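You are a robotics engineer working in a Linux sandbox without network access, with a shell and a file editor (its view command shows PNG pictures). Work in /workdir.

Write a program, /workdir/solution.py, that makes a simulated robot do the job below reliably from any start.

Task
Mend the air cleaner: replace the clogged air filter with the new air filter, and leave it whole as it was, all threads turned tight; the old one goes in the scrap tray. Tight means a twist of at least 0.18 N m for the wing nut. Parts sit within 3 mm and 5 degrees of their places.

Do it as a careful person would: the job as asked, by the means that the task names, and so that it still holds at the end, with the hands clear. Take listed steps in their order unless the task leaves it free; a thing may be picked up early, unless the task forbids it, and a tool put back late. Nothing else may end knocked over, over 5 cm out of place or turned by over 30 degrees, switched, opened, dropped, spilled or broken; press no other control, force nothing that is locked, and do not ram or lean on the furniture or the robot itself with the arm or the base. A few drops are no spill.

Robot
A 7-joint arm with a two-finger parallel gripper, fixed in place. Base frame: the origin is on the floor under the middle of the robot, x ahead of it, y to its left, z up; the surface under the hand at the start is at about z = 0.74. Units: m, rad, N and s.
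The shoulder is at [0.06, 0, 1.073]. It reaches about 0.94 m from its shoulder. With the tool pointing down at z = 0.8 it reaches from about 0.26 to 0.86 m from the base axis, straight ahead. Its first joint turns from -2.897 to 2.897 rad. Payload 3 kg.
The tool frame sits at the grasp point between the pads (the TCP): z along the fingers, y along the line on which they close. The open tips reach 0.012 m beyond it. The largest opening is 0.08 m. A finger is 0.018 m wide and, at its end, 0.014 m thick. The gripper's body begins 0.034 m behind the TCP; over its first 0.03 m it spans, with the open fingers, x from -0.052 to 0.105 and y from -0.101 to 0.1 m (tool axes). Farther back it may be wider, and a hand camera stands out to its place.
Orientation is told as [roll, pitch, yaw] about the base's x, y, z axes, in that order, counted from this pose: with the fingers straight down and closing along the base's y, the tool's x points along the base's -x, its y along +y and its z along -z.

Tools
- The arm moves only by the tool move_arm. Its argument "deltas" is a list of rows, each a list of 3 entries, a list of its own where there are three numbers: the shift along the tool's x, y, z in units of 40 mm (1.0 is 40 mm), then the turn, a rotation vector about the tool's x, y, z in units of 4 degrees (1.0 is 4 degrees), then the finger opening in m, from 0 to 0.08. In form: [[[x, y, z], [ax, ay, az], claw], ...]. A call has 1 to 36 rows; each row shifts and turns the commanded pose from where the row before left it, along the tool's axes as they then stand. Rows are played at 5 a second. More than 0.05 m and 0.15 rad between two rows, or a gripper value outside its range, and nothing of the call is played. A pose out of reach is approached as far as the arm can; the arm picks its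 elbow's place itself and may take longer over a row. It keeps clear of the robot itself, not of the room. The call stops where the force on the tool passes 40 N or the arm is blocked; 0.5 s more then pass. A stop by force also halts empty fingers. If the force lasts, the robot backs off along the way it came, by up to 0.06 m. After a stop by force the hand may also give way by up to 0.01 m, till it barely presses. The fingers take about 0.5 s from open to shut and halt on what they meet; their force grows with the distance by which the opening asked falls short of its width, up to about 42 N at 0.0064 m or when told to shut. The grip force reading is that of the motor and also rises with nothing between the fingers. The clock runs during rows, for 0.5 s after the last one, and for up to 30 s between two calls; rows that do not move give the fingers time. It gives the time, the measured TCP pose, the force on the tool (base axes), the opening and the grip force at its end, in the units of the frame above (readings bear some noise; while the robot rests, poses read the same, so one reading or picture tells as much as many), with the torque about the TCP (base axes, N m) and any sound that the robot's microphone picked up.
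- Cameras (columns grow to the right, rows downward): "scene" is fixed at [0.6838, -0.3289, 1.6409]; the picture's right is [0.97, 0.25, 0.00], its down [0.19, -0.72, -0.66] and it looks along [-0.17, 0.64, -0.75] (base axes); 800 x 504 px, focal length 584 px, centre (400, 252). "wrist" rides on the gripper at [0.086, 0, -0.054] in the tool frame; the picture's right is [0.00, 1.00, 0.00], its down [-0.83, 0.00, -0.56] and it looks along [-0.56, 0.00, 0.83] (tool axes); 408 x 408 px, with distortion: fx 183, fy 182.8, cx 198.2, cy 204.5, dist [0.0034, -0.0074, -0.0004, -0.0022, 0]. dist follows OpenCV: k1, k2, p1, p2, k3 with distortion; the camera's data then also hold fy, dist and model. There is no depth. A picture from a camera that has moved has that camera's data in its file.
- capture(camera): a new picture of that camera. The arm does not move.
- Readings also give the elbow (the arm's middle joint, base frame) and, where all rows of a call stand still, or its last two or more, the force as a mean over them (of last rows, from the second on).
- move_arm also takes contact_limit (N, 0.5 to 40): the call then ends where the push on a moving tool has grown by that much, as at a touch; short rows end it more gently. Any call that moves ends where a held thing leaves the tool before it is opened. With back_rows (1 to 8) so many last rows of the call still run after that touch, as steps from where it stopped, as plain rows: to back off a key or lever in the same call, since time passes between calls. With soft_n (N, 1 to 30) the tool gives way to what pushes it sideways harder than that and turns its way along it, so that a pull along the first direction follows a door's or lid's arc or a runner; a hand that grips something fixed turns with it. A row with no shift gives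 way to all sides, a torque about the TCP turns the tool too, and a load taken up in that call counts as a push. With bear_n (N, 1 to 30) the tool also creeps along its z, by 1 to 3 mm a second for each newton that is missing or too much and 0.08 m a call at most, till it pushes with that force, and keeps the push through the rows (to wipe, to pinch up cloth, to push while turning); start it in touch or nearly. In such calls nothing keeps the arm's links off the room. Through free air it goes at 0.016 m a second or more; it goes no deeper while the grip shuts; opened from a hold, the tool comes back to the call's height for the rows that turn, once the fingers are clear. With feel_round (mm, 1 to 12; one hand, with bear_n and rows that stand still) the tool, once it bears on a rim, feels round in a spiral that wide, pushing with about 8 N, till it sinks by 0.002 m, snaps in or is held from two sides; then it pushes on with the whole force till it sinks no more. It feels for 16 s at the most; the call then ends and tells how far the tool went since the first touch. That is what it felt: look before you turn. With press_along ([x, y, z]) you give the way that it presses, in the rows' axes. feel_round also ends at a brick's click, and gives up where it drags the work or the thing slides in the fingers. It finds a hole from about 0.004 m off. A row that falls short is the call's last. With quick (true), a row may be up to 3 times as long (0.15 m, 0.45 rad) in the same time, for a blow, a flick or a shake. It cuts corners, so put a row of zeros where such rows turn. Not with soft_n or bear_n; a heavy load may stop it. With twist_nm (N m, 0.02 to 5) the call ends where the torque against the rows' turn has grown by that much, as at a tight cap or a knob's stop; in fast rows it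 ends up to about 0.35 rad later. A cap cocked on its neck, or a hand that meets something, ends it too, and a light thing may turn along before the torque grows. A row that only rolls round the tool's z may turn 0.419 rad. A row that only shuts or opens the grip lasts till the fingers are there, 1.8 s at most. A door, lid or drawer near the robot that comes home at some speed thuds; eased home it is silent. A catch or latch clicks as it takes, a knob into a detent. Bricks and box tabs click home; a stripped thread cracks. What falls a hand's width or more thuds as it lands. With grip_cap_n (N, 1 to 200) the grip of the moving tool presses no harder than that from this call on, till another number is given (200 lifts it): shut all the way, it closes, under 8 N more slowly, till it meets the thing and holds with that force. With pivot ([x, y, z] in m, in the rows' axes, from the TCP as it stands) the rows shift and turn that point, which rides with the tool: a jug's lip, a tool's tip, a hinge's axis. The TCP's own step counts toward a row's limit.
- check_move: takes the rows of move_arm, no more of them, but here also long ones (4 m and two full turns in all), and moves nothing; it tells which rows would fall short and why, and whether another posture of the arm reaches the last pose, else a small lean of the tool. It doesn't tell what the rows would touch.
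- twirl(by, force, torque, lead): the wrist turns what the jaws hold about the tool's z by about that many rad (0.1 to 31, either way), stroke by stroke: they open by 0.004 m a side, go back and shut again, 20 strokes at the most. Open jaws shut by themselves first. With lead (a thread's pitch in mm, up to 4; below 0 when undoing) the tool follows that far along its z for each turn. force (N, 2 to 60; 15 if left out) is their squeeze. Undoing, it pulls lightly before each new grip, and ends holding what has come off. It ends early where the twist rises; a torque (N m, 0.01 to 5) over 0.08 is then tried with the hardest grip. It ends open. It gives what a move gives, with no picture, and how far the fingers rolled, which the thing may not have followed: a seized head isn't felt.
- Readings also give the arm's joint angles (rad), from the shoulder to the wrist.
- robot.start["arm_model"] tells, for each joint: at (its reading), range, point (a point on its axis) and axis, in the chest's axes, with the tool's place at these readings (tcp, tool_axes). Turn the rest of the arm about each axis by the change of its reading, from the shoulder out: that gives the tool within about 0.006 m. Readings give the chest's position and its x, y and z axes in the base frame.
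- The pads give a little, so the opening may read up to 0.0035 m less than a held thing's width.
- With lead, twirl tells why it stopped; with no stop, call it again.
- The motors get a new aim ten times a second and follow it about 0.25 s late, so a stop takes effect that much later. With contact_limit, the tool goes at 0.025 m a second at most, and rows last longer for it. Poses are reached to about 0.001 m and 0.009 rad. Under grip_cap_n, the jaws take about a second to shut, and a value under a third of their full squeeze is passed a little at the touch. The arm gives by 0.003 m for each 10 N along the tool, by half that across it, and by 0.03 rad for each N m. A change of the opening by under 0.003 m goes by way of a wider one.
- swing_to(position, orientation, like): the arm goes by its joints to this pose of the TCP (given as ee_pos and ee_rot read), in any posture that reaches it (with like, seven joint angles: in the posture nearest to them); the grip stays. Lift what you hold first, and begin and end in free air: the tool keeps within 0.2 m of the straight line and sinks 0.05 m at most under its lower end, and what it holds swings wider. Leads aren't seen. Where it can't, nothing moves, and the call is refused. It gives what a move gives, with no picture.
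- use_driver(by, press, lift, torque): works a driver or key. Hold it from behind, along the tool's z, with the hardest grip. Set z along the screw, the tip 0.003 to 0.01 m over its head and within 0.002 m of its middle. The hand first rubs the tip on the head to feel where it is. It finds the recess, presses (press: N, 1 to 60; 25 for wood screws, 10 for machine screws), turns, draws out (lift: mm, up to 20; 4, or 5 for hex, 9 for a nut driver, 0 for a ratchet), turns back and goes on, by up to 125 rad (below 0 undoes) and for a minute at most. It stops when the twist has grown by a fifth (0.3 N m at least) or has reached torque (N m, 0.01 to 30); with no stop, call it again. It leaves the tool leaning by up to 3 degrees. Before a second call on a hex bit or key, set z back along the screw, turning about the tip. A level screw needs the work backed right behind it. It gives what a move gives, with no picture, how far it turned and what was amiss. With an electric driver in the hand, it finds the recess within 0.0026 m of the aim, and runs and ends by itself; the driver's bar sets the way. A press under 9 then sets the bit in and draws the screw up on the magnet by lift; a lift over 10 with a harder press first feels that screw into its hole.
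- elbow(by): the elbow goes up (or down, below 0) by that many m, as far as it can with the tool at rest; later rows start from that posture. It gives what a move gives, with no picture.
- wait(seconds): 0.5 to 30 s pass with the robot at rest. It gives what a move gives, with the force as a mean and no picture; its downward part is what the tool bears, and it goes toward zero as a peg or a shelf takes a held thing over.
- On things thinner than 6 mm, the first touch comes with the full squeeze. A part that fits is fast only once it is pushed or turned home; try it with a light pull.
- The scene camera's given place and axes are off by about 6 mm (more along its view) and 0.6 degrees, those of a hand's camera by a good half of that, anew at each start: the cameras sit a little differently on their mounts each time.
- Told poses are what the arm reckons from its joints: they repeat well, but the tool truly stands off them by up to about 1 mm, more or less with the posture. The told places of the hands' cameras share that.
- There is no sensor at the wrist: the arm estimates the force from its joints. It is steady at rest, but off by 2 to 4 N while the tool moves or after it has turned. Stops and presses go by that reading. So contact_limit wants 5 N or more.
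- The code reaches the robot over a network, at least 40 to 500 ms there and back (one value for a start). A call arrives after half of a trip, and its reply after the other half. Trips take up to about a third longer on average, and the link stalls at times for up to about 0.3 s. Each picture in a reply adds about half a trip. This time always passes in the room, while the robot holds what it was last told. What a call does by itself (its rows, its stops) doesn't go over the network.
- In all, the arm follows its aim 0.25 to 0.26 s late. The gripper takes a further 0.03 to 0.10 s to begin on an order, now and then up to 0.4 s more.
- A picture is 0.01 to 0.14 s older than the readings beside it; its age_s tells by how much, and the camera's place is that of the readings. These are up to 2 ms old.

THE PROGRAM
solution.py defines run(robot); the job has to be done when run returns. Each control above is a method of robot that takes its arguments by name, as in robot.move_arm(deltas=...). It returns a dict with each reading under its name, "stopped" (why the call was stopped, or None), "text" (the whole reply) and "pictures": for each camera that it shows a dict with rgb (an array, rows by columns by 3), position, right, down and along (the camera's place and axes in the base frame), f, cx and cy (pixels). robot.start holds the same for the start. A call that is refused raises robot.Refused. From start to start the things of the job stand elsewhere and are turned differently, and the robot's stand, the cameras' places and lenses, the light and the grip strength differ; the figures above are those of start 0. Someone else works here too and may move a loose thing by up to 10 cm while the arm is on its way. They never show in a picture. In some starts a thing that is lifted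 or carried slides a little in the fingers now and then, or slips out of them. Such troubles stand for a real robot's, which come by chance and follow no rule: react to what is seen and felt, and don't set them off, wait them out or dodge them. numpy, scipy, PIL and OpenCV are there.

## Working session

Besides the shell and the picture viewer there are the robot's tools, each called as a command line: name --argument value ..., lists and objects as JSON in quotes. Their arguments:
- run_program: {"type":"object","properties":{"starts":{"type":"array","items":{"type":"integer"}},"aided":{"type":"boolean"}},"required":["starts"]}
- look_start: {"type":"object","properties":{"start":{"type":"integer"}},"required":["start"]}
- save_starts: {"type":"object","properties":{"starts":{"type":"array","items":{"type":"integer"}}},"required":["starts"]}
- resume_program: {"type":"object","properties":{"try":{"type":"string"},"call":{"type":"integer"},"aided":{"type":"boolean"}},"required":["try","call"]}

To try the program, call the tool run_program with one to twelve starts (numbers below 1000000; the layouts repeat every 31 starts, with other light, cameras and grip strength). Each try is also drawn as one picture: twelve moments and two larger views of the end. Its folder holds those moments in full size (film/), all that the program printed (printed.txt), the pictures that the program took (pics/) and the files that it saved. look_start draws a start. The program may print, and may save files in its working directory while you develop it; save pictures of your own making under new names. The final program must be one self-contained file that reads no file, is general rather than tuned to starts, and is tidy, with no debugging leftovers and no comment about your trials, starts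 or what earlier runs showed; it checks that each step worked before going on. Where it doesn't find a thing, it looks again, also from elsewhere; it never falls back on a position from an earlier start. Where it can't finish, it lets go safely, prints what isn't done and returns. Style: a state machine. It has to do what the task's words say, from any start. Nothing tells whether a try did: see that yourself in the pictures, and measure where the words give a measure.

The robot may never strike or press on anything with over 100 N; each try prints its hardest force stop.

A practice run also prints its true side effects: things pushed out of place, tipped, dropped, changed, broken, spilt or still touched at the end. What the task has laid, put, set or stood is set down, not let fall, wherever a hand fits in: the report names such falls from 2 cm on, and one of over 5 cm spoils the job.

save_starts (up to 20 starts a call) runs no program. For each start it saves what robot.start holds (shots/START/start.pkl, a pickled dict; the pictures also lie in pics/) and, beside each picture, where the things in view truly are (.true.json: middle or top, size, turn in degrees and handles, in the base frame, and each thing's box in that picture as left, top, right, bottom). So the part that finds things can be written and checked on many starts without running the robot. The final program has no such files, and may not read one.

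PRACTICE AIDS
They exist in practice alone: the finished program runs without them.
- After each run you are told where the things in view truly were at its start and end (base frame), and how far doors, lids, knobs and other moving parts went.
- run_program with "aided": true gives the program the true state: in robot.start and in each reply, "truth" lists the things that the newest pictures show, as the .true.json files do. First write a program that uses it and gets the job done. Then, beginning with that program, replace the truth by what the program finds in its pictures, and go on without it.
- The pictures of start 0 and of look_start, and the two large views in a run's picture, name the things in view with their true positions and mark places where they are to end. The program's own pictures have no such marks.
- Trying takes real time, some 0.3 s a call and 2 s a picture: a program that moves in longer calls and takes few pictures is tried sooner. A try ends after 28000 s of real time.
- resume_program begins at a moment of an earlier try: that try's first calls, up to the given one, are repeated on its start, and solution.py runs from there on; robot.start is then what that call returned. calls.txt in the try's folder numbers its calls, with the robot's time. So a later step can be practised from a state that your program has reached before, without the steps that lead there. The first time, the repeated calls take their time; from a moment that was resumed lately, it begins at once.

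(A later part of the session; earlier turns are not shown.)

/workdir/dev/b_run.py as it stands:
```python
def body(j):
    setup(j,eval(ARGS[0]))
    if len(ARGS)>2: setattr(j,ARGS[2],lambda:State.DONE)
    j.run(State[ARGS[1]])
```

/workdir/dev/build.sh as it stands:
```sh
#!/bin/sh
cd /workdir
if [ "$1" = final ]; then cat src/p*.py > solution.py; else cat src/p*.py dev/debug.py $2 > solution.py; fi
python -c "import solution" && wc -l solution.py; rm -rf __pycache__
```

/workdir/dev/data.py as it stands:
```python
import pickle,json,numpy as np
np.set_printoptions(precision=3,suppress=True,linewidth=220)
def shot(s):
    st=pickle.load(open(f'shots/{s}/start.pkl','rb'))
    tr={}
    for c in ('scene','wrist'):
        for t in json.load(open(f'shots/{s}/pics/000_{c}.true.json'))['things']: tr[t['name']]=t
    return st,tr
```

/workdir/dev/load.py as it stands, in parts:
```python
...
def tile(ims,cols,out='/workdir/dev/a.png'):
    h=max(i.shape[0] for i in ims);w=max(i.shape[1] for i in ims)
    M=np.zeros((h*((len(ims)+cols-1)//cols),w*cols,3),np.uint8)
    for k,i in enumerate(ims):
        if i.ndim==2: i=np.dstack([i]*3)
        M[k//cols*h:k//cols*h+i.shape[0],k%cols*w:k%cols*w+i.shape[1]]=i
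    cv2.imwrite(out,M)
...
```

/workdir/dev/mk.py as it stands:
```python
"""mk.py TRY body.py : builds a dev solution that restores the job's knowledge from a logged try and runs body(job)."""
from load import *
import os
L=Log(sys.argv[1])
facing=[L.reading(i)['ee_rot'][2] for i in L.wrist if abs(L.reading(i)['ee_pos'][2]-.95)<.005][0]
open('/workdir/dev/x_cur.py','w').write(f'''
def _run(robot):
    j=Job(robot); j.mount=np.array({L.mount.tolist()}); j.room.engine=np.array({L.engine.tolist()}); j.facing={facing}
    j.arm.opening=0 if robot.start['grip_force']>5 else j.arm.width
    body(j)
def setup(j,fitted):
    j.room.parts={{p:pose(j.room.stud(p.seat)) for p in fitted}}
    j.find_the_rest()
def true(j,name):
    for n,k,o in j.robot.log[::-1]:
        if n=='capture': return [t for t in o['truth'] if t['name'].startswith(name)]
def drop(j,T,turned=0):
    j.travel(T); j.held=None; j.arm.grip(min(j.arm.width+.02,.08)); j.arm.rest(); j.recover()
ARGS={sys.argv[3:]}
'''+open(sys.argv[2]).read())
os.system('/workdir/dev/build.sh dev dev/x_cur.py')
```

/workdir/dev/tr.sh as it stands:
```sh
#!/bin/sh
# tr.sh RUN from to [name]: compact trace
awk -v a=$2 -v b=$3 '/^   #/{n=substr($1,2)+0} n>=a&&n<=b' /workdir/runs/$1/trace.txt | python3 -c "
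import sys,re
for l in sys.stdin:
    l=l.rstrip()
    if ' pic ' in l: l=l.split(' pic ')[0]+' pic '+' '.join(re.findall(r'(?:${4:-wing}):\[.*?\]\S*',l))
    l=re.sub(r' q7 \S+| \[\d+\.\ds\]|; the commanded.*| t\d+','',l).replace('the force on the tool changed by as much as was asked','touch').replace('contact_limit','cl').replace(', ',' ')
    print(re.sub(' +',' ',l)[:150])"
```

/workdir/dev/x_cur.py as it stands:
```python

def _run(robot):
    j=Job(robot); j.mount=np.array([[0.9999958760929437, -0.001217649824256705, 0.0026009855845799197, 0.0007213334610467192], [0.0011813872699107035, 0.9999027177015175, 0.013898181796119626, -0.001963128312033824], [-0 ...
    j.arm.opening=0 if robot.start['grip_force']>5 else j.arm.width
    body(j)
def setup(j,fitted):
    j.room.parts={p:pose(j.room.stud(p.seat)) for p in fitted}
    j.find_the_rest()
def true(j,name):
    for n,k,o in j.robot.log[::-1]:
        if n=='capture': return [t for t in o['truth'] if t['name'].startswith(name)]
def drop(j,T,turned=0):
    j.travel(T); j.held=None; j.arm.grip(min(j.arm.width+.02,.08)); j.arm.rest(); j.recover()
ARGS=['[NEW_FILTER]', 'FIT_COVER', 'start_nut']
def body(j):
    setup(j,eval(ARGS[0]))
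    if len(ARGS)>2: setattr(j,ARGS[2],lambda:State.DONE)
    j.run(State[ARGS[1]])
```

```bash
cd /workdir; dev/tr.sh 020_start4 0 70 air
```

```text
 #1 r9 [0.561 0.1559 1.1] [-0.004 0.0 0.771] F [0.7 -0.2 0.6] Mz -0.02 w 0.016
 #2 pic air:[0.679 0.081 0.785]y-103.0t78
 #3 pic air:[0.679 0.081 0.785]y-103.0t78
 search(LEAFLET_PATTERN) -> (<[0.6108 0.5304 0.74 ] yaw -46.2 tilt 0.0> 0.5044) 
 #4 r3 [0.561 0.1559 1.0997] [-0.002 0.0 0.771] F [0.1 -0.3 0.7] Mz -0.02 w 0.016
 #5 pic air:[0.679 0.081 0.785]y-103.0t78
 sightings(cover) -> ((<[0.7118 0.0552 0.778 ] yaw -131.5 tilt 90.0> 0.9730)) 
 search(TRAY_PATTERN) -> (<[0.5833 0.1475 0.74 ] yaw 139.1 tilt 0.0> 0.6646) 
 search(TRAY_PATTERN) -> (<[0.5833 0.1475 0.74 ] yaw 139.1 tilt 0.0> 0.6646) 
 find_the_rest() -> State.REMOVE_NUT =========
 #6 r12 [0.7262 0.1235 0.9082] [0.0 0.002 0.782] F [0.6 -0.3 1.6] Mz -0.03 w 0.016
 #7 pic air:[0.679 0.081 0.785]y-103.0t78
 sightings(cover) -> ((<[0.7111 0.0534 0.778 ] yaw -129.8 tilt 90.0> 0.8125)) 
 #8 r10 [0.6828 0.0809 0.9083] [0.002 -0.002 -0.222] F [1.5 -1.4 0.8] Mz 0.16 w 0.016
 #9 pic air:[0.679 0.081 0.785]y-103.0t78
 #10 r17 [0.6833 0.081 0.9075] [0.002 0.0 1.779] F [-1.3 1.1 0.7] Mz -0.06 w 0.016
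 #11 pic air:[0.679 0.081 0.785]y-103.0t78
 recognise (<[0.7076 0.0563 0.7782] yaw 54.2 tilt 78.8> 0.9629)
 sightings(cover) -> ((<[0.7111 0.0534 0.778 ] yaw -129.8 tilt 90.0> 0.8125)) 
 find_tumbled(cover (view view view) [0.683 0.0807 0.778 ]) -> <[0.7076 0.0563 0.7782] yaw 54.2 tilt 78.8> 
 examine(cover [0.683 0.0807 0.778 ]) -> <[0.7076 0.0563 0.7782] yaw 54.2 tilt 78.8> 
 choose(<generator object Hand.grasps at 0x7f3d80778ca0> cover) -> (<[0.6513 0.1016 0.797 ] yaw -38.8 tilt 176.0> Grip(width=0.0455 height=0.074 squee
 #12 r9 [0.6505 0.1022 0.8646] [0.0 -0.068 2.468] F [-1.3 0.5 1.7] Mz -0.05 w 0.0618
 #13 pic air:[0.679 0.081 0.785]y-103.0t78
 follow <[0.7076 0.0563 0.7782] yaw 54.2 tilt 78.8> (<[0.708 0.0561 0.7782] yaw 54.2 tilt 78.8> 0.9662)
 #14 r17 {'cl': 5.5} [0.6517 0.1024 0.7962] [0.0 -0.066 2.468] F [-0.1 0.6 -0.2] Mz -0.03 w 0.0618
 #15 r1 {'grip_cap_n': 30} [0.6518 0.1022 0.7962] [0.0 -0.066 2.46] F [0.0 0.4 -0.2] Mz -0.02 w 0.0419
 #16 r2 [0.6509 0.102 0.8158] [0.0 -0.068 2.459] F [-0.7 1.3 -1.8] Mz -0.28 w 0.0419
 lift(cover 0.0200) -> None <[0.0733 0. 0.0132] yaw 180.0 tilt 97.4>
 #17 check_move would fall short: row 3 (row 3: joint 5 at its end (1 is at the shoulder); short by 0.009 m and 0.07 rad; no clear posture reaches the
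 #18 check_move would fall short: row 3 (row 3: joint 5 at its end (1 is at the shoulder); short by 0.008 m and 0.052 rad; no clear posture reaches th
 #19 check_move every row is in reach
 choose(<generator object Hand.placings at 0x7f3d90e3c760> cover) -> (<[0.486 0.339 0.8233] yaw -113.0 tilt 114.6> Grip(width=0.0455 height=0.074 sque
 #20 r20 [0.505 0.3532 0.9284] [0.005 -0.002 0.782] F [0.8 -0.2 -0.6] Mz 0.09 w 0.0419
 #21 pic air:[0.481 0.328 0.919]y154.0t82
 #22 pic air:[0.481 0.328 0.919]y154.0t82
 check_hold() -> True <[ 0.074 -0. 0.015] yaw 180.0 tilt 98.9>
 #23 r15 [0.486 0.339 0.8496] [0.007 -1.115 1.161] F [2.7 1.5 -0.6] Mz 0.27 w 0.0419
 #24 r11 {'cl': 5.5} [0.487 0.3394 0.8236] [0.009 -1.115 1.159] F [0.1 -0.6 1.3] Mz 0.04 w 0.0419 stopped in row 11: touch
 lower(<[0.4862 0.3394 0.8243] yaw -113.0 tilt 116.1>) -> -0.0007 
 #25 r1 [0.4869 0.3394 0.8236] [0.007 -1.115 1.161] F [-0.1 -0.4 0.7] Mz -0.01 w 0.0619
 #26 r3 [0.4862 0.3393 0.8637] [0.009 -1.115 1.159] F [-0.8 -0.6 -0.5] Mz -0.26 w 0.0619
 fit_cover() -> State.FIT_COVER =========
 #27 r14 [0.5262 0.3745 0.9173] [-0.003 -0.002 0.773] F [-1.9 -3.0 -0.9] Mz -0.17 w 0.0619
 #28 pic air:[0.483 0.33 0.778]y-135.0t0
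 sightings(cover) -> ((<[0.4829 0.3303 0.74 ] yaw -1.0 tilt 0.0> 1.0000)) 
 examine(cover [0.4839 0.3324 0.7873]) -> <[0.4829 0.3303 0.74 ] yaw -1.0 tilt 0.0> 
 choose(<generator object Hand.grasps at 0x7f3d80778ca0> cover) -> (<[0.4829 0.3303 0.814 ] yaw -135.5 tilt 180.0> Grip(width=0.0455 height=0.074 sque
 #29 r6 [0.4829 0.3297 0.8442] [-0.003 -0.003 0.773] F [-2.4 -2.5 -0.2] Mz -0.07 w 0.0619
 #30 pic air:[0.483 0.33 0.778]y-135.0t0
 follow <[0.4829 0.3303 0.74 ] yaw -1.0 tilt 0.0> (<[0.4826 0.3297 0.74 ] yaw -6.4 tilt 0.0> 1.0000)
 #31 r8 {'cl': 5.5} [0.483 0.3307 0.8141] [-0.003 -0.003 0.773] F [-0.1 0.4 0.3] Mz 0.13 w 0.0619
 #32 r1 {'grip_cap_n': 30} [0.483 0.3306 0.814] [-0.003 -0.003 0.782] F [-0.1 0.7 0.3] Mz 0.04 w 0.0453
 #33 r2 [0.4836 0.3299 0.8335] [0.0 0.002 0.78] F [-0.3 0.4 -1.6] Mz -0.16 w 0.0453
 lift(cover 0.0200) -> None <[0.0005 0. 0.074 ] yaw 180.0 tilt 179.8>
 #34 r12 [0.6106 0.2064 0.9946] [-0.002 -0.003 0.773] F [1.1 0.7 -2.0] Mz 0.11 w 0.0453
 #35 pic air:[0.611 0.207 0.959]y-135.0t0
 check_hold() -> True <[0.0005 0. 0.0743] yaw 180.0 tilt 179.1>
 #36 r1 [0.6104 0.2049 0.9875] [0.003 -0.016 0.775] F [1.7 0.9 -0.9] Mz 0.15 w 0.0453
 #37 r35 {'cl': 5.5} [0.6109 0.2062 0.8934] [0.001 -0.016 0.775] F [-0.7 -1.7 0.8] Mz -0.05 w 0.0453 stopped in row 33: touch
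 #38 r4 {'cl': 5.5} [0.6111 0.2059 0.8931] [0.003 -0.016 0.775] F [-0.4 0.3 0.7] Mz -0.04 w 0.0453 stopped in row 3: touch
 lower(<[0.6103 0.2049 0.8893] yaw -135.5 tilt 179.1>) -> 0.0038 
 #39 r2 {'bear_n': 6 'feel_round': 4} [0.6103 0.2051 0.8889] [-0.01 -0.007 0.796] F [0.7 0.1 0.9] Mz -0.06 w 0.0453 the tool went since the first touc
 #40 r2 {'cl': 5.5} [0.6105 0.2052 0.8888] [-0.009 -0.007 0.796] F [0.4 0.5 0.3] Mz -0.04 w 0.0453 stopped in row 2: touch
 lower(<[0.6103 0.2051 0.8893] yaw -134.4 tilt 179.3>) -> -0.0005 
 #41 r1 [0.6105 0.2052 0.8888] [-0.009 -0.007 0.796] F [0.0 0.3 -0.9] Mz -0.07 w 0.0613
 #42 r3 [0.6101 0.2054 0.9288] [-0.01 -0.007 0.796] F [-0.7 0.8 -1.2] Mz -0.12 w 0.0613
 fit_cover() -> State.FIT_COVER =========
 #43 r5 [0.6534 0.2471 0.9828] [-0.004 0.005 0.78] F [0.5 0.5 -1.1] Mz 0.04 w 0.0613
 #44 pic air:[0.611 0.205 0.854]y-134.0t0
 recognise (<[0.6104 0.2052 0.8149] yaw 0.0 tilt 0.0> 1.0000)
 find_fitted(cover) -> <[0.6104 0.2052 0.8149] yaw 0.0 tilt 0.0> 
 examine(cover [0.611 0.2052 0.853 ]) -> <[0.6104 0.2052 0.8149] yaw 0.0 tilt 0.0> 
 fit_cover() -> State.START_NUT =========
The air cleaner is mended.
```

```bash
cd /workdir; grep -h 'check_hold\|lift(\|lower(' runs/012_start{5,10,21}/trace.txt | cut -c1-110; dev/tr.sh 012_start4 205 232 air
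```

```text
 lift(wing nut, 0.0100) -> None <[0.0008 0.     0.0153] yaw 180.0 tilt 179.9> [0.0s]
 check_hold() -> True <[0.0008 0.     0.0153] yaw 180.0 tilt 179.9> [0.0s]
 lower(<[0.4672 0.6006 0.7553] yaw -89.5 tilt 179.9>) -> 0.0003  [0.0s]
 lift(cover, 0.1008) -> None <[0.0002 0.     0.0742] yaw 180.0 tilt 179.9> [0.0s]
 check_hold() -> True <[0.0001 0.     0.0752] yaw 180.0 tilt 179.4> [0.1s]
 lower(<[0.0671 0.6373 0.8152] yaw -89.5 tilt 179.4>) -> -0.0007  [0.0s]
 lift(clogged filter, 0.0990) -> None <[-0.0008  0.      0.053 ] yaw 180.0 tilt 179.7> [0.0s]
 lower(<[0.2595 0.5925 0.797 ] yaw -89.5 tilt 179.7>) -> 0.0019  [0.0s]
 lift(new filter, 0.0200) -> None <[-0.0003  0.      0.0537] yaw 180.0 tilt 179.9> [0.0s]
 check_hold() -> True <[-0.0004  0.      0.0546] yaw -180.0 tilt 179.6> [0.1s]
 lower(<[0.2869 0.6782 0.8696] yaw -89.5 tilt 179.6>) -> -0.0011  [0.0s]
 lift(cover, 0.0200) -> None <[-0.0004  0.      0.0746] yaw 180.0 tilt 179.9> [0.0s]
 check_hold() -> True <[-0.0003 -0.      0.0744] yaw 180.0 tilt 179.8> [0.1s]
 lower(<[0.2869 0.6789 0.8894] yaw -89.5 tilt 179.8>) -> 0.0004  [0.0s]
 lift(wing nut, 0.0200) -> None <[-0.0001  0.      0.0156] yaw 180.0 tilt 179.6> [0.0s]
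 check_hold() -> True <[-0.0001  0.      0.0156] yaw 180.0 tilt 179.6> [0.0s]
 lower(<[0.2871 0.679  0.9136] yaw 0.5 tilt 179.6>) -> -0.0006  [0.0s]
 lift(wing nut, 0.0100) -> None <[0.0004 0.     0.0157] yaw 180.0 tilt 179.9> [0.0s]
 check_hold() -> True <[0.0004 0.     0.0157] yaw 180.0 tilt 179.9> [0.0s]
 lower(<[ 0.4381 -0.2773  0.7557] yaw -179.4 tilt 179.9>) -> 0.0001  [0.0s]
 lift(cover, 0.1008) -> None <[-0.0003  0.      0.0744] yaw 180.0 tilt 179.9> [0.0s]
 check_hold() -> True <[0.0008 0.     0.0748] yaw -180.0 tilt 178.5> [0.1s]
 lower(<[ 0.4561 -0.1573  0.8148] yaw -179.4 tilt 178.5>) -> 0.0004  [0.0s]
 lift(clogged filter, 0.0988) -> None <[0.0003 0.     0.054 ] yaw 180.0 tilt 179.9> [0.0s]
 lower(<[ 0.6069 -0.4956  0.798 ] yaw -179.4 tilt 179.9>) -> 0.0023  [0.0s]
 lift(new filter, 0.0200) -> None <[-0.      0.      0.0533] yaw 180.0 tilt 180.0> [0.0s]
 check_hold() -> True <[0.0012 0.     0.0528] yaw 180.0 tilt 179.8> [0.1s]
 lower(<[ 0.579  -0.2368  0.8678] yaw -179.4 tilt 179.8>) -> 0.0005  [0.0s]
 lift(cover, 0.0200) -> None <[0.0006 0.     0.0736] yaw 180.0 tilt 179.7> [0.0s]
 check_hold() -> True <[0.0019 0.     0.0741] yaw -180.0 tilt 178.3> [0.1s]
 lower(<[ 0.5772 -0.2369  0.8891] yaw -179.4 tilt 178.3>) -> -0.0005  [0.0s]
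 lift(wing nut, 0.0200) -> None <[-0.0003  0.      0.0155] yaw 180.0 tilt 179.8> [0.0s]
 check_hold() -> True <[-0.0003  0.      0.0155] yaw 180.0 tilt 179.8> [0.0s]
 lower(<[ 0.5776 -0.2372  0.9135] yaw -89.4 tilt 179.8>) -> -0.0002  [0.0s]
 lift(wing nut, 0.0100) -> None <[0.0003 0.     0.0152] yaw 180.0 tilt 179.9> [0.0s]
 check_hold() -> True <[0.0003 0.     0.0152] yaw 180.0 tilt 179.9> [0.0s]
 lower(<[0.7114 0.0498 0.7552] yaw -134.7 tilt 179.9>) -> 0.0003  [0.0s]
 lift(cover, 0.1012) -> None <[0.0001 0.     0.073 ] yaw 180.0 tilt 180.0> [0.0s]
 check_hold() -> True <[0.0004 0.     0.072 ] yaw -180.0 tilt 179.8> [0.1s]
 lower(<[0.4983 0.4028 0.812 ] yaw -134.7 tilt 179.8>) -> 0.0010  [0.0s]
 lift(clogged filter, 0.0984) -> None <[0.0006 0.     0.0541] yaw 180.0 tilt 179.8> [0.0s]
 lower(<[0.5333 0.1696 0.7981] yaw -134.7 tilt 179.8>) -> 0.0061  [0.0s]
 lift(new filter, 0.0200) -> None <[-0.0003  0.      0.0544] yaw 180.0 tilt 179.7> [0.0s]
 check_hold() -> True <[-0.0003  0.      0.0548] yaw 180.0 tilt 179.9> [0.1s]
 lower(<[0.6116 0.2047 0.8698] yaw -134.7 tilt 179.9>) -> -0.0003  [0.0s]
 lift(cover, 0.0200) -> None <[0.0004 0.     0.074 ] yaw 180.0 tilt 179.8> [0.0s]
 check_hold() -> True <[0.0007 0.     0.0746] yaw -180.0 tilt 179.0> [0.1s]
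 lower(<[0.6114 0.2045 0.8896] yaw -134.7 tilt 179.0>) -> 0.0010  [0.0s]
 lift(wing nut, 0.0200) -> None <[0.0002 0.     0.0153] yaw 180.0 tilt 179.8> [0.0s]
 check_hold() -> True <[0.0002 0.     0.0153] yaw 180.0 tilt 179.8> [0.0s]
 lower(<[0.6116 0.2051 0.9133] yaw -44.7 tilt 179.8>) -> -0.0002  [0.0s]
 #205 r12 [0.5612 0.1551 1.0998] [0.0 0.003 0.777] F [2.5 -1.2 0.4] Mz 0.0 w 0.0419
 #206 pic air:[0.539 0.133 1.084]y-176.0t62
 choose([576] cover) -> <[0.3777 0.2546 0.8214] yaw -135.6 tilt 134.3> 
 #207 r12 [0.3912 0.2685 0.9265] [0.0 -0.002 0.777] F [2.9 -0.6 -0.6] Mz 0.02 w 0.0419
 #208 pic air:[0.37 0.247 0.911]y-176.0t61
 #209 r12 [0.5614 0.1557 1.0993] [0.0 0.0 0.777] F [3.9 -1.6 -0.5] Mz 0.05 w 0.0419
 #210 pic air:[0.539 0.134 1.084]y-176.0t61
 #211 r36 {'cl': 5.5} [0.5608 0.1553 0.9553] [0.0 0.0 0.777] F [-2.0 -0.4 0.5] Mz -0.02 w 0.0419
 #212 r36 {'cl': 5.5} [0.5617 0.1564 0.8251] [0.0 0.0 0.777] F [0.6 0.9 -0.6] Mz -0.11 w 0.0419 stopped in row 35: touch
 #213 r1 [0.5616 0.1557 0.8254] [0.0 0.0 0.775] F [1.2 1.4 -0.1] Mz -0.12 w 0.0611
 #214 r3 [0.5613 0.1564 0.8648] [0.0 0.0 0.777] F [1.0 0.8 -0.8] Mz -0.15 w 0.061
 #215 r1 [0.5614 0.1564 0.8648] [0.0 0.0 0.777] F [1.0 0.8 -0.7] Mz -0.1 w 0.077
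 #216 r6 [0.5615 0.1557 0.9815] [0.0 0.0 0.777] F [0.1 0.6 -1.3] Mz -0.09 w 0.077
 #217 r4 [0.5828 0.1769 0.939] [0.0 0.002 0.777] F [0.2 0.4 0.1] Mz 0.17 w 0.077
 #218 pic air:[0.54 0.15 0.781]y141.0t90
 sightings(cover) -> ((<[0.5143 0.1192 0.782 ] yaw 139.0 tilt 90.0> 0.9052)) 
 #219 r10 [0.5391 0.1345 0.9394] [0.0 -0.005 -0.232] F [1.5 -1.5 -0.7] Mz 0.09 w 0.077
 #220 pic air:[0.54 0.15 0.781]y141.0t90
 #221 r17 [0.5393 0.1346 0.9392] [0.005 -0.004 1.773] F [-0.3 1.4 -0.9] Mz 0.03 w 0.077
 #222 pic air:[0.54 0.15 0.781]y141.0t90
 recognise (<[0.5143 0.1199 0.7806] yaw -41.6 tilt 87.7> 0.9116)
 find_tumbled(cover (view view view) [0.5395 0.1346 0.8093]) -> <[0.5143 0.1199 0.7806] yaw -41.6 tilt 87.7> 
 examine(cover [0.5395 0.1346 0.8093]) -> <[0.5143 0.1199 0.7806] yaw -41.6 tilt 87.7> 
While trying to fit the cover: there is no room for the hand at the cover.
 #223 r0 {'seconds': 0.5} [0.5393 0.1345 0.9392] [0.005 -0.004 1.773] F [-0.2 1.4 -1.1] Mz -0.03 w 0.077
 #224 r1 [0.5393 0.1345 0.9392] [0.005 -0.004 1.773] F [-0.2 1.5 -1.2] Mz -0.08 w 0.08
 #225 r3 [0.5388 0.1344 0.9813] [0.005 -0.004 1.772] F [0.1 1.4 -1.4] Mz -0.09 w 0.08
 #226 r11 [0.5822 0.1911 0.912] [-0.002 0.002 0.773] F [0.6 0.5 -0.2] Mz 0.01 w 0.08
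 #227 pic air:[0.54 0.15 0.781]y141.0t90
 sightings(cover) -> ((<[0.5151 0.1195 0.782 ] yaw 139.7 tilt 90.0> 0.9353)) 
 #228 r10 [0.5393 0.1494 0.9123] [-0.002 -0.005 -0.225] F [2.0 -0.3 -0.9] Mz -0.08 w 0.08
 #229 pic air:[0.54 0.15 0.781]y141.0t90
 #230 r17 [0.5393 0.1494 0.912] [0.003 -0.002 1.778] F [0.4 1.5 -1.8] Mz -0.13 w 0.08
 #231 pic air:[0.54 0.15 0.781]y141.0t90
 recognise (<[0.5145 0.1196 0.7819] yaw -39.8 tilt 90.5> 0.9185)
 find_tumbled(cover (view view view) [0.5392 0.1493 0.7822]) -> <[0.5145 0.1196 0.7819] yaw -39.8 tilt 90.5> 
 examine(cover [0.5392 0.1493 0.7822]) -> <[0.5145 0.1196 0.7819] yaw -39.8 tilt 90.5> 
While trying to fit the cover: there is no room for the hand at the cover.
 #232 r0 {'seconds': 0.5} [0.5393 0.1494 0.912] [0.003 -0.002 1.777] F [0.5 1.5 -1.8] Mz -0.1 w 0.08
```

resume_program --try "012_start4" --call 216 --aided true

```text
start 4: the program ran to its end; ended at 483 s after 54 calls; force stops 0; side effects: none; picture: runs/021_start4/film.png
truly, at the start (base frame, m): new air filter middle [0.431, 0.242, 0.766], turned -98.0 degrees; air cleaner cover middle [0.612, 0.206, 0.853], turned -45.0 degrees; wing nut middle [0.612, 0.206, 0.902], turned -45.0 degrees; scrap top [0.585, 0.147, 0.744], turned 138.0 degrees
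truly, at the end (base frame, m): air cleaner cover middle [0.612, 0.207, 0.854], turned -168.0 degrees; wing nut middle [0.481, 0.39, 0.746], turned 79.0 degrees; clogged air filter middle [0.603, 0.119, 0.77], turned -41.0 degrees; scrap top [0.578, 0.141, 0.744], turned 140.0 degrees; scrap tray middle [0.578, 0.141, 0.756], turned 140.0 degrees; air cleaner leaflet middle [0.685, 0.586, 0.873], turned -45.0 degrees
The air cleaner is mended.
```

```bash
cd /workdir; dev/tr.sh 021_start4 5 46 'air|wing'
```

```text
 #5 pic air:[0.538 0.144 0.782]y140.0t90 wing:[0.497 0.375 0.75]y45.0t0
 sightings(cover) -> ((<[0.5143 0.117 0.778 ] yaw 139.6 tilt 90.0> 0.9506)) 
 search(TRAY_PATTERN) -> (<[0.5775 0.1421 0.74 ] yaw 140.5 tilt 0.0> 0.5689) 
 search(TRAY_PATTERN) -> (<[0.5775 0.1421 0.74 ] yaw 140.5 tilt 0.0> 0.5689) 
 find_the_rest() -> State.REMOVE_NUT =========
 #6 r9 [0.5826 0.1887 0.9076] [0.002 0.0 0.782] F [1.7 -0.2 -1.6] Mz 0.07 w 0.077
 #7 pic air:[0.538 0.144 0.782]y140.0t90 wing:[0.497 0.375 0.75]y45.0t0
 sightings(cover) -> ((<[0.5619 0.1721 0.782 ] yaw -40.7 tilt 90.0> 0.5028)) 
 #8 r10 [0.539 0.1466 0.9081] [0.001 0.0 -0.224] F [1.3 -1.0 -0.4] Mz 0.03 w 0.077
 #9 pic air:[0.538 0.144 0.782]y140.0t90 wing:[0.497 0.375 0.75]y45.0t0
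 #10 r17 [0.5391 0.1464 0.9079] [0.004 0.002 1.778] F [0.2 2.8 -0.9] Mz -0.02 w 0.077
 #11 pic air:[0.538 0.144 0.782]y140.0t90 wing:[0.497 0.375 0.75]y45.0t0
 recognise (<[0.5128 0.1144 0.782 ] yaw -39.6 tilt 89.9> 0.9485)
 sightings(cover) -> ((<[0.5619 0.1721 0.782 ] yaw -40.7 tilt 90.0> 0.5028)) 
 find_tumbled(cover (view view view) [0.5392 0.1463 0.778 ]) -> <[0.5128 0.1144 0.782 ] yaw -39.6 tilt 89.9> 
 examine(cover [0.5392 0.1463 0.778 ]) -> <[0.5128 0.1144 0.782 ] yaw -39.6 tilt 89.9> 
 choose(<generator object Hand.grasps at 0x7fe5cc3a4ca0> cover) -> (<[0.515 0.1171 0.7892] yaw -129.7 tilt 175.6> Grip(width=0.074 height=0.004 squeez
 #12 r10 [0.5152 0.1173 0.8573] [-0.007 -0.077 0.878] F [1.2 1.1 -0.9] Mz -0.09 w 0.08
 #13 pic air:[0.538 0.144 0.782]y140.0t90 wing:[0.497 0.375 0.75]y45.0t0
 follow <[0.5128 0.1144 0.782 ] yaw -39.6 tilt 89.9> (<[0.5139 0.115 0.782 ] yaw -39.6 tilt 89.9> 0.7368)
 #14 r18 {'cl': 5.5} [0.5148 0.1171 0.7885] [0.002 -0.08 0.878] F [-0.5 -0.3 -0.1] Mz 0.2 w 0.08
 #15 r1 {'grip_cap_n': 30} [0.5155 0.117 0.7881] [0.002 -0.078 0.878] F [-0.5 -0.2 -0.2] Mz 0.17 w 0.075
 #16 r2 [0.5152 0.1171 0.8082] [0.002 -0.078 0.878] F [-0.4 -0.2 -1.1] Mz -0.07 w 0.075
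 lift(cover 0.0200) -> None <[0.0042 0. 0.0058] yaw 0.0 tilt 85.6>
 choose(<generator object Hand.placings at 0x7fe5dcb44760> cover) -> (<[0.4584 0.3081 0.7841] yaw -135.5 tilt 175.6> Grip(width=0.074 height=0.004 squ
 #17 r12 [0.5044 0.3532 0.927] [-0.002 -0.003 0.782] F [-1.0 -1.4 0.5] Mz 0.08 w 0.0752
 #18 pic air:[0.529 0.378 0.918]y130.0t94 wing:[0.497 0.375 0.75]y45.0t0
 #19 pic air:[0.529 0.378 0.918]y130.0t94 wing:[0.497 0.375 0.75]y45.0t0
 check_hold() -> True <[0.0042 0. 0.0058] yaw 0.0 tilt 85.9>
 #20 r7 [0.4577 0.3083 0.8092] [-0.002 -0.071 0.775] F [-0.5 0.3 -0.4] Mz 0.06 w 0.0752
 #21 r11 {'cl': 5.5} [0.4583 0.3085 0.784] [-0.002 -0.071 0.775] F [0.6 -1.2 -0.8] Mz 0.2 w 0.0752 stopped in row 11: touch
 lower(<[0.4584 0.308 0.7841] yaw -135.5 tilt 175.9>) -> -0.0001 
 #22 r1 [0.4583 0.3085 0.784] [-0.002 -0.071 0.775] F [0.5 -1.2 -1.3] Mz 0.22 w 0.08
 #23 r3 [0.4578 0.3084 0.8241] [-0.002 -0.071 0.775] F [-0.8 -1.2 -1.2] Mz -0.17 w 0.08
 fit_cover() -> State.FIT_COVER =========
 #24 r7 [0.5265 0.3745 0.9075] [0.003 0.005 0.773] F [0.1 -1.0 0.7] Mz -0.03 w 0.08
 #25 pic air:[0.485 0.332 0.777]y135.0t90 wing:[0.481 0.39 0.746]y79.0t114
 sightings(cover) -> ((<[0.4564 0.3048 0.778 ] yaw 134.6 tilt 90.0> 0.9593)) 
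 examine(cover [0.4831 0.3328 0.7779]) -> <[0.4564 0.3048 0.778 ] yaw 134.6 tilt 90.0> 
 choose(<generator object Hand.grasps at 0x7fe5cc3a4ca0> cover) -> (<[0.5091 0.3568 0.778 ] yaw -135.4 tilt 161.4> Grip(width=0.0455 height=0.074 sque
 #26 r6 [0.5091 0.3566 0.8467] [0.005 0.323 0.78] F [0.1 -1.1 0.5] Mz 0.06 w 0.0621
 #27 pic air:[0.485 0.332 0.777]y135.0t90 wing:[0.481 0.39 0.746]y79.0t114
 follow <[0.4564 0.3048 0.778 ] yaw 134.6 tilt 90.0> (<[0.4565 0.3043 0.778 ] yaw 134.7 tilt 90.0> 0.9719)
 #28 r18 {'cl': 5.5} [0.5095 0.3564 0.778] [-0.003 0.326 0.777] F [-0.3 -0.3 0.1] Mz 0.15 w 0.0621
 #29 r1 {'grip_cap_n': 30} [0.5095 0.3565 0.7781] [-0.003 0.325 0.777] F [-0.4 -0.3 0.0] Mz 0.14 w 0.0448
 #30 r2 [0.5088 0.3561 0.7977] [-0.003 0.325 0.777] F [-0.3 -0.3 -2.0] Mz -0.23 w 0.0448
 lift(cover 0.0200) -> None <[0.0702 0. 0.0237] yaw 180.0 tilt 108.6>
 #31 check_move every row is in reach
 choose(<generator object Hand.placings at 0x7fe5dcb44760> cover) -> (<[0.4907 0.3397 0.822 ] yaw -135.5 tilt 125.8> Grip(width=0.0455 height=0.074 sq
 #32 r8 [0.5045 0.3532 0.9281] [0.002 0.0 0.78] F [0.2 0.5 -1.8] Mz -0.16 w 0.0448
 #33 pic air:[0.481 0.33 0.916]y157.0t71 wing:[0.481 0.39 0.746]y79.0t114
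 #34 pic air:[0.481 0.33 0.916]y156.0t71 wing:[0.481 0.39 0.746]y79.0t114
 check_hold() -> True <[0.0704 0. 0.0248] yaw 180.0 tilt 108.5>
 #35 r11 [0.4909 0.3383 0.8467] [0.002 -0.951 0.775] F [0.7 1.4 -1.7] Mz 0.04 w 0.0448
 #36 r11 {'cl': 5.5} [0.4905 0.3399 0.8214] [0.002 -0.95 0.775] F [-1.2 -0.5 0.1] Mz -0.06 w 0.0448 stopped in row 11: touch
 lower(<[0.4901 0.3391 0.8229] yaw -135.5 tilt 125.7>) -> -0.0015 
 #37 r1 [0.4894 0.3395 0.8212] [0.002 -0.951 0.775] F [-1.0 -0.6 0.1] Mz -0.08 w 0.0618
 #38 r3 [0.4895 0.3396 0.8613] [0.002 -0.949 0.777] F [-0.3 0.1 0.4] Mz -0.33 w 0.0618
 fit_cover() -> State.FIT_COVER =========
 #39 r10 [0.5269 0.3748 0.9162] [0.002 0.004 0.773] F [-0.5 -1.6 0.3] Mz -0.01 w 0.0618
 #40 pic air:[0.485 0.333 0.778]y-173.0t0 wing:[0.481 0.39 0.746]y79.0t114
 sightings(cover) -> ((<[0.4844 0.3326 0.74 ] yaw -0.0 tilt 0.0> 1.0000)) 
 examine(cover [0.4837 0.3333 0.7865]) -> <[0.4844 0.3326 0.74 ] yaw -0.0 tilt 0.0> 
 choose(<generator object Hand.grasps at 0x7fe5cc3a4ca0> cover) -> (<[0.4844 0.3326 0.814 ] yaw -135.5 tilt 180.0> Grip(width=0.0455 height=0.074 sque
 #41 r6 [0.484 0.3324 0.8438] [-0.002 0.003 0.775] F [-1.4 -1.5 0.0] Mz -0.04 w 0.0618
 #42 pic air:[0.485 0.333 0.778]y-173.0t0 wing:[0.481 0.39 0.746]y79.0t114
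 follow <[0.4844 0.3326 0.74 ] yaw -0.0 tilt 0.0> (<[0.4848 0.3321 0.74 ] yaw 2.6 tilt 0.0> 1.0000)
 #43 r8 {'cl': 5.5} [0.4848 0.3323 0.8145] [-0.002 0.003 0.775] F [0.6 0.6 0.3] Mz 0.08 w 0.0618
 #44 r1 {'grip_cap_n': 30} [0.4847 0.3324 0.8145] [-0.002 0.003 0.775] F [0.3 0.6 0.2] Mz 0.04 w 0.045
 #45 r2 [0.4848 0.3326 0.8343] [-0.002 0.002 0.775] F [0.8 0.2 -0.1] Mz -0.06 w 0.045
 lift(cover 0.0200) -> None <[-0.0002 0. 0.0745] yaw 180.0 tilt 179.8>
 #46 r12 [0.6104 0.205 0.9948] [-0.002 0.002 0.775] F [0.2 0.5 -1.1] Mz -0.02 w 0.0442
```

View /workdir/runs/021_start4/film.png

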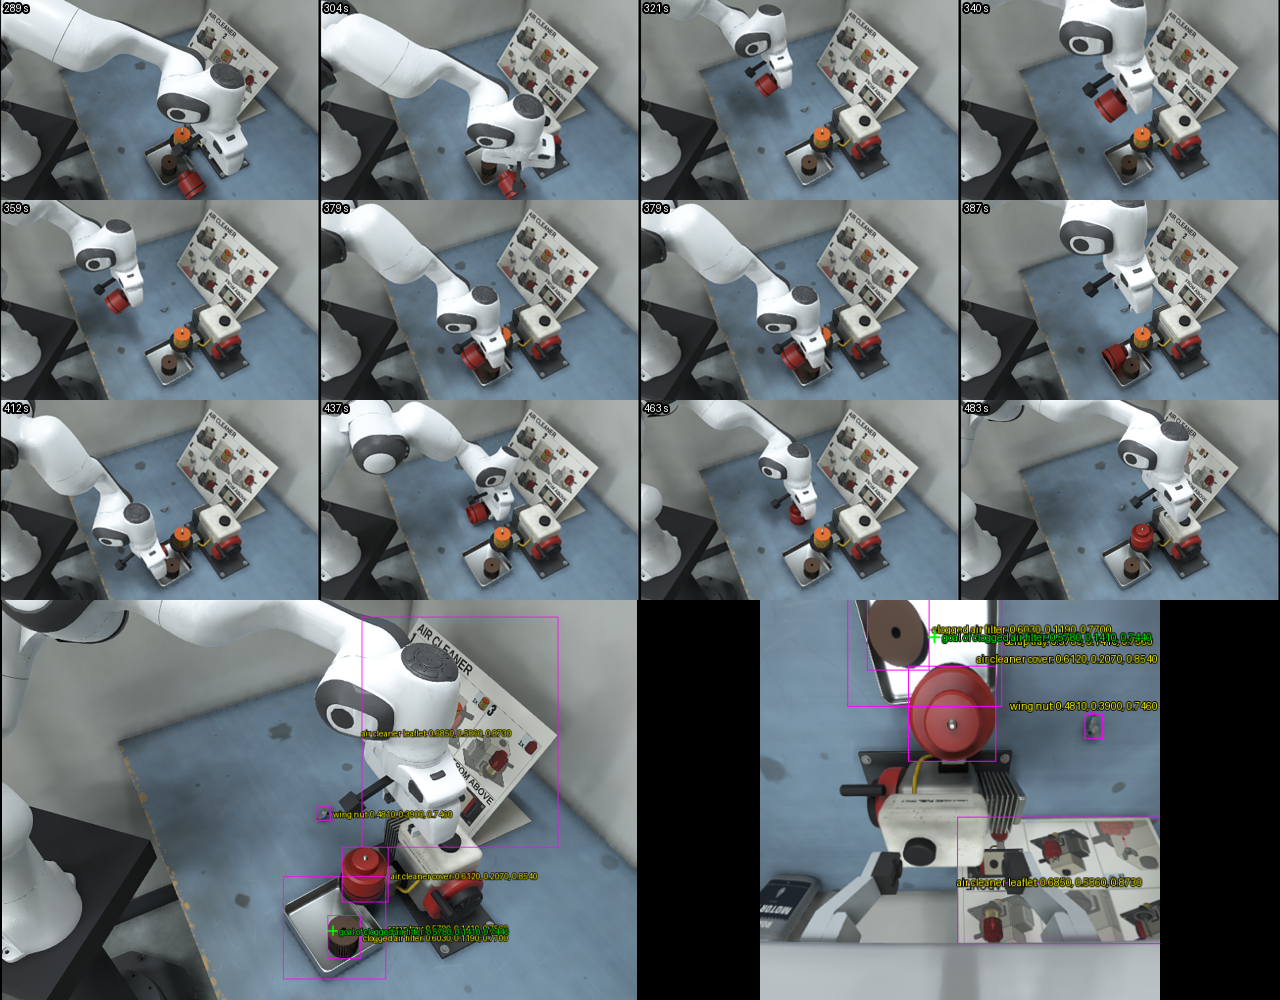

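```bash
cd /workdir; ls shots | wc -l; ls shots/4 shots/4/pics; tail -3 runs/021_start4/calls.txt; cd dev; python - <<'E'
import cv2,numpy as np,glob
ims=[]
for s in range(31):
    f=glob.glob(f'/workdir/shots/{s}/pics/*scene.png')
    if f: ims.append(cv2.putText(cv2.resize(cv2.imread(f[0]),(400,252),interpolation=cv2.INTER_AREA),str(s),(3,15),0,.6,(0,255,255)))
from load import tile
tile(ims[:16],4,'a.png'); tile(ims[16:],4,'b.png')
E
```

```text
31
shots/4:
pics
start.pkl

shots/4/pics:
000_scene.json
000_scene.png
000_scene.true.json
000_wrist.json
000_wrist.png
000_wrist.true.json
268 481.0 s move_arm
269 482.8 s move_arm
270 483.0 s capture
```

View /workdir/dev/a.png

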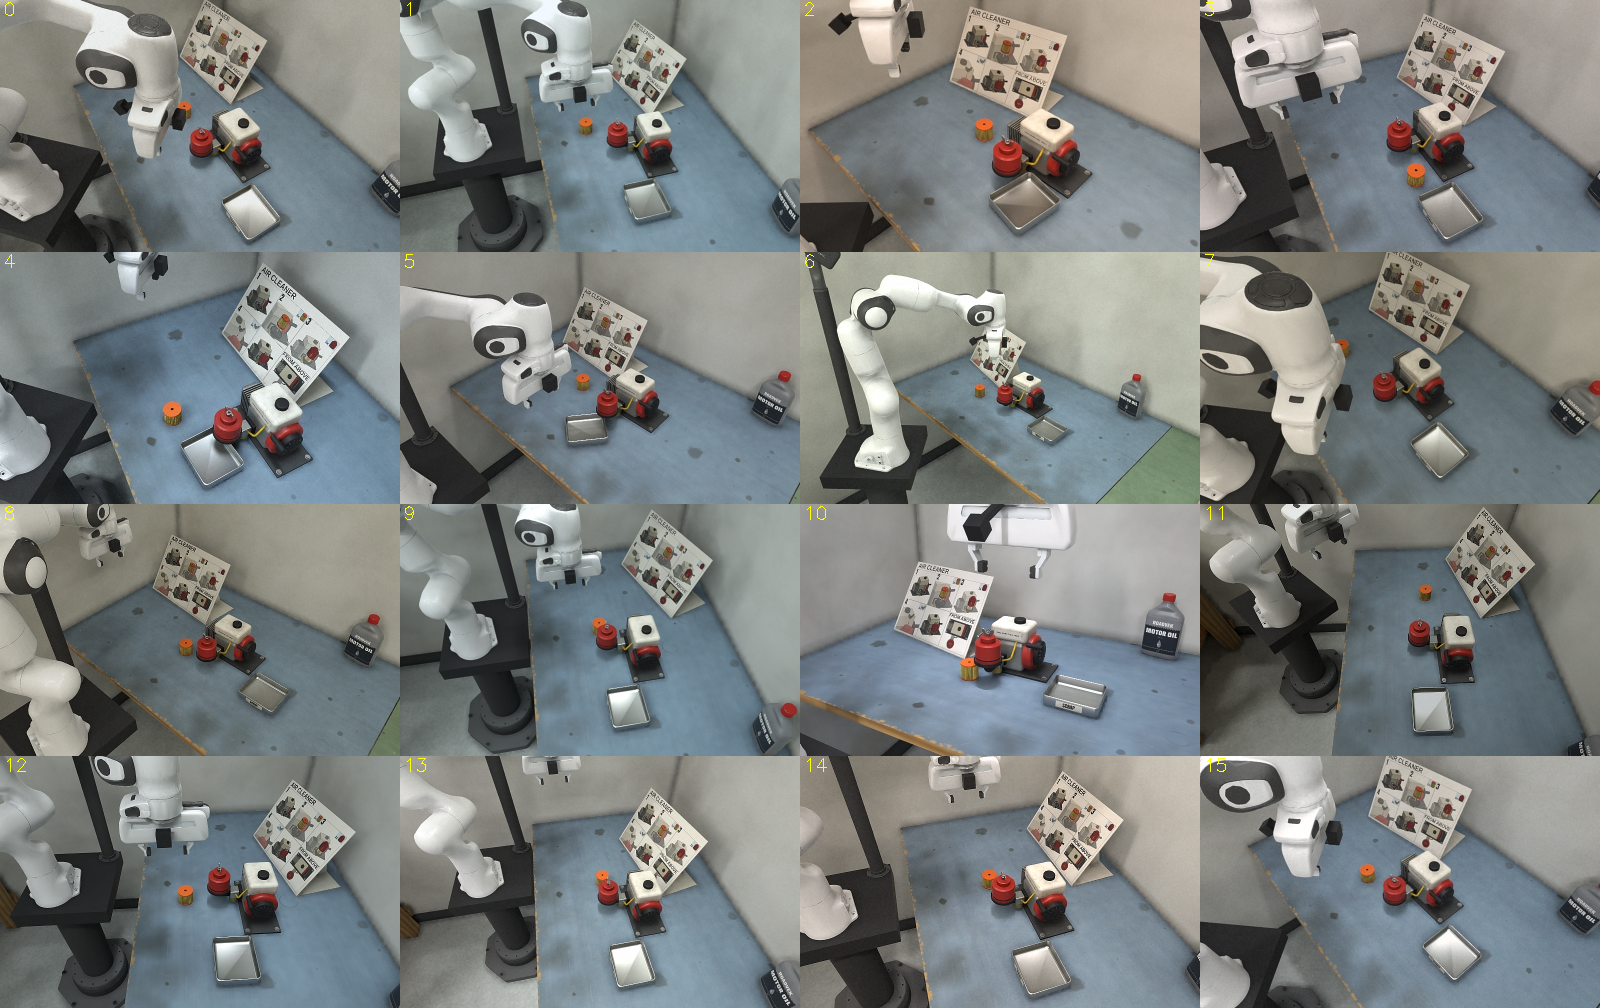

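View /workdir/dev/b.png

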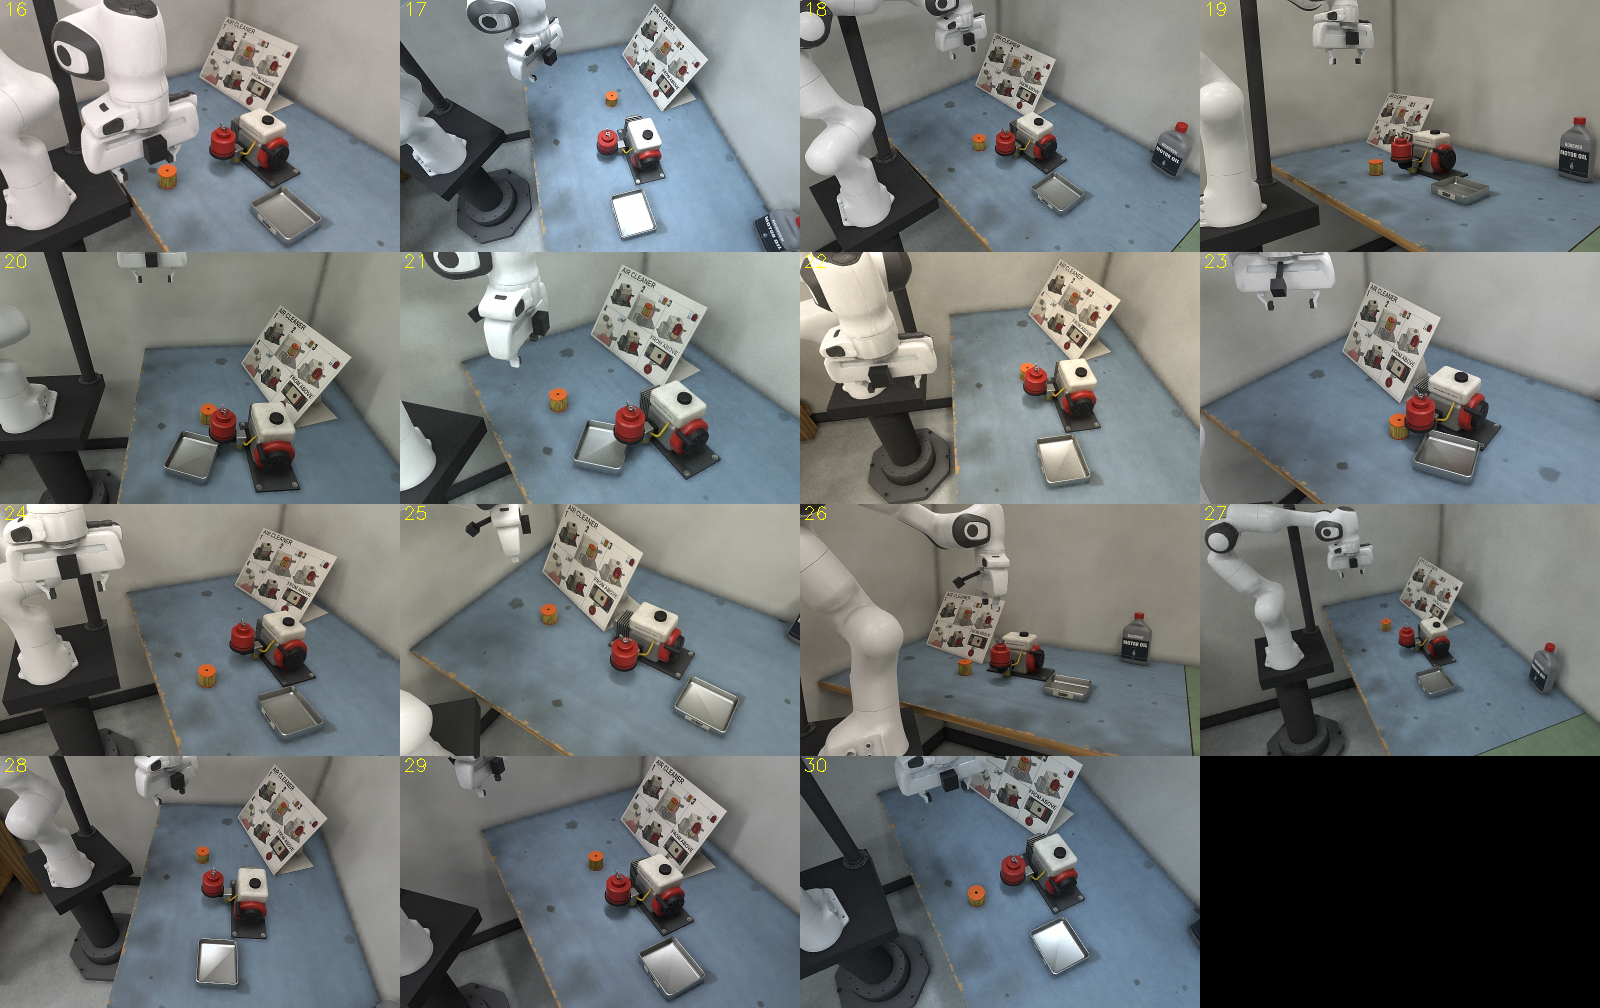

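```bash
cd /workdir/dev; export OMP_NUM_THREADS=1; python mk.py 012_start4 b_run.py '[NEW_FILTER,COVER]' START_NUT tighten_nut
```

```text
1395 solution.py
```

resume_program --try "021_start4" --call 270 --aided true

```text
start 4: the program ran to its end; ended at 595 s after 61 calls; force stops 0; side effects: none; picture: runs/022_start4/film.png
truly, at the start (base frame, m): new air filter middle [0.431, 0.242, 0.766], turned -98.0 degrees; air cleaner cover middle [0.612, 0.206, 0.853], turned -45.0 degrees; wing nut middle [0.612, 0.206, 0.902], turned -45.0 degrees; scrap top [0.585, 0.147, 0.744], turned 138.0 degrees
truly, at the end (base frame, m): air cleaner cover middle [0.612, 0.207, 0.854], turned -173.0 degrees; wing nut middle [0.612, 0.206, 0.907], turned -46.0 degrees; clogged air filter middle [0.603, 0.119, 0.77], turned -41.0 degrees; scrap tray middle [0.578, 0.141, 0.756], turned 140.0 degrees; air cleaner leaflet middle [0.685, 0.586, 0.873], turned -45.0 degrees
The air cleaner is mended.
```

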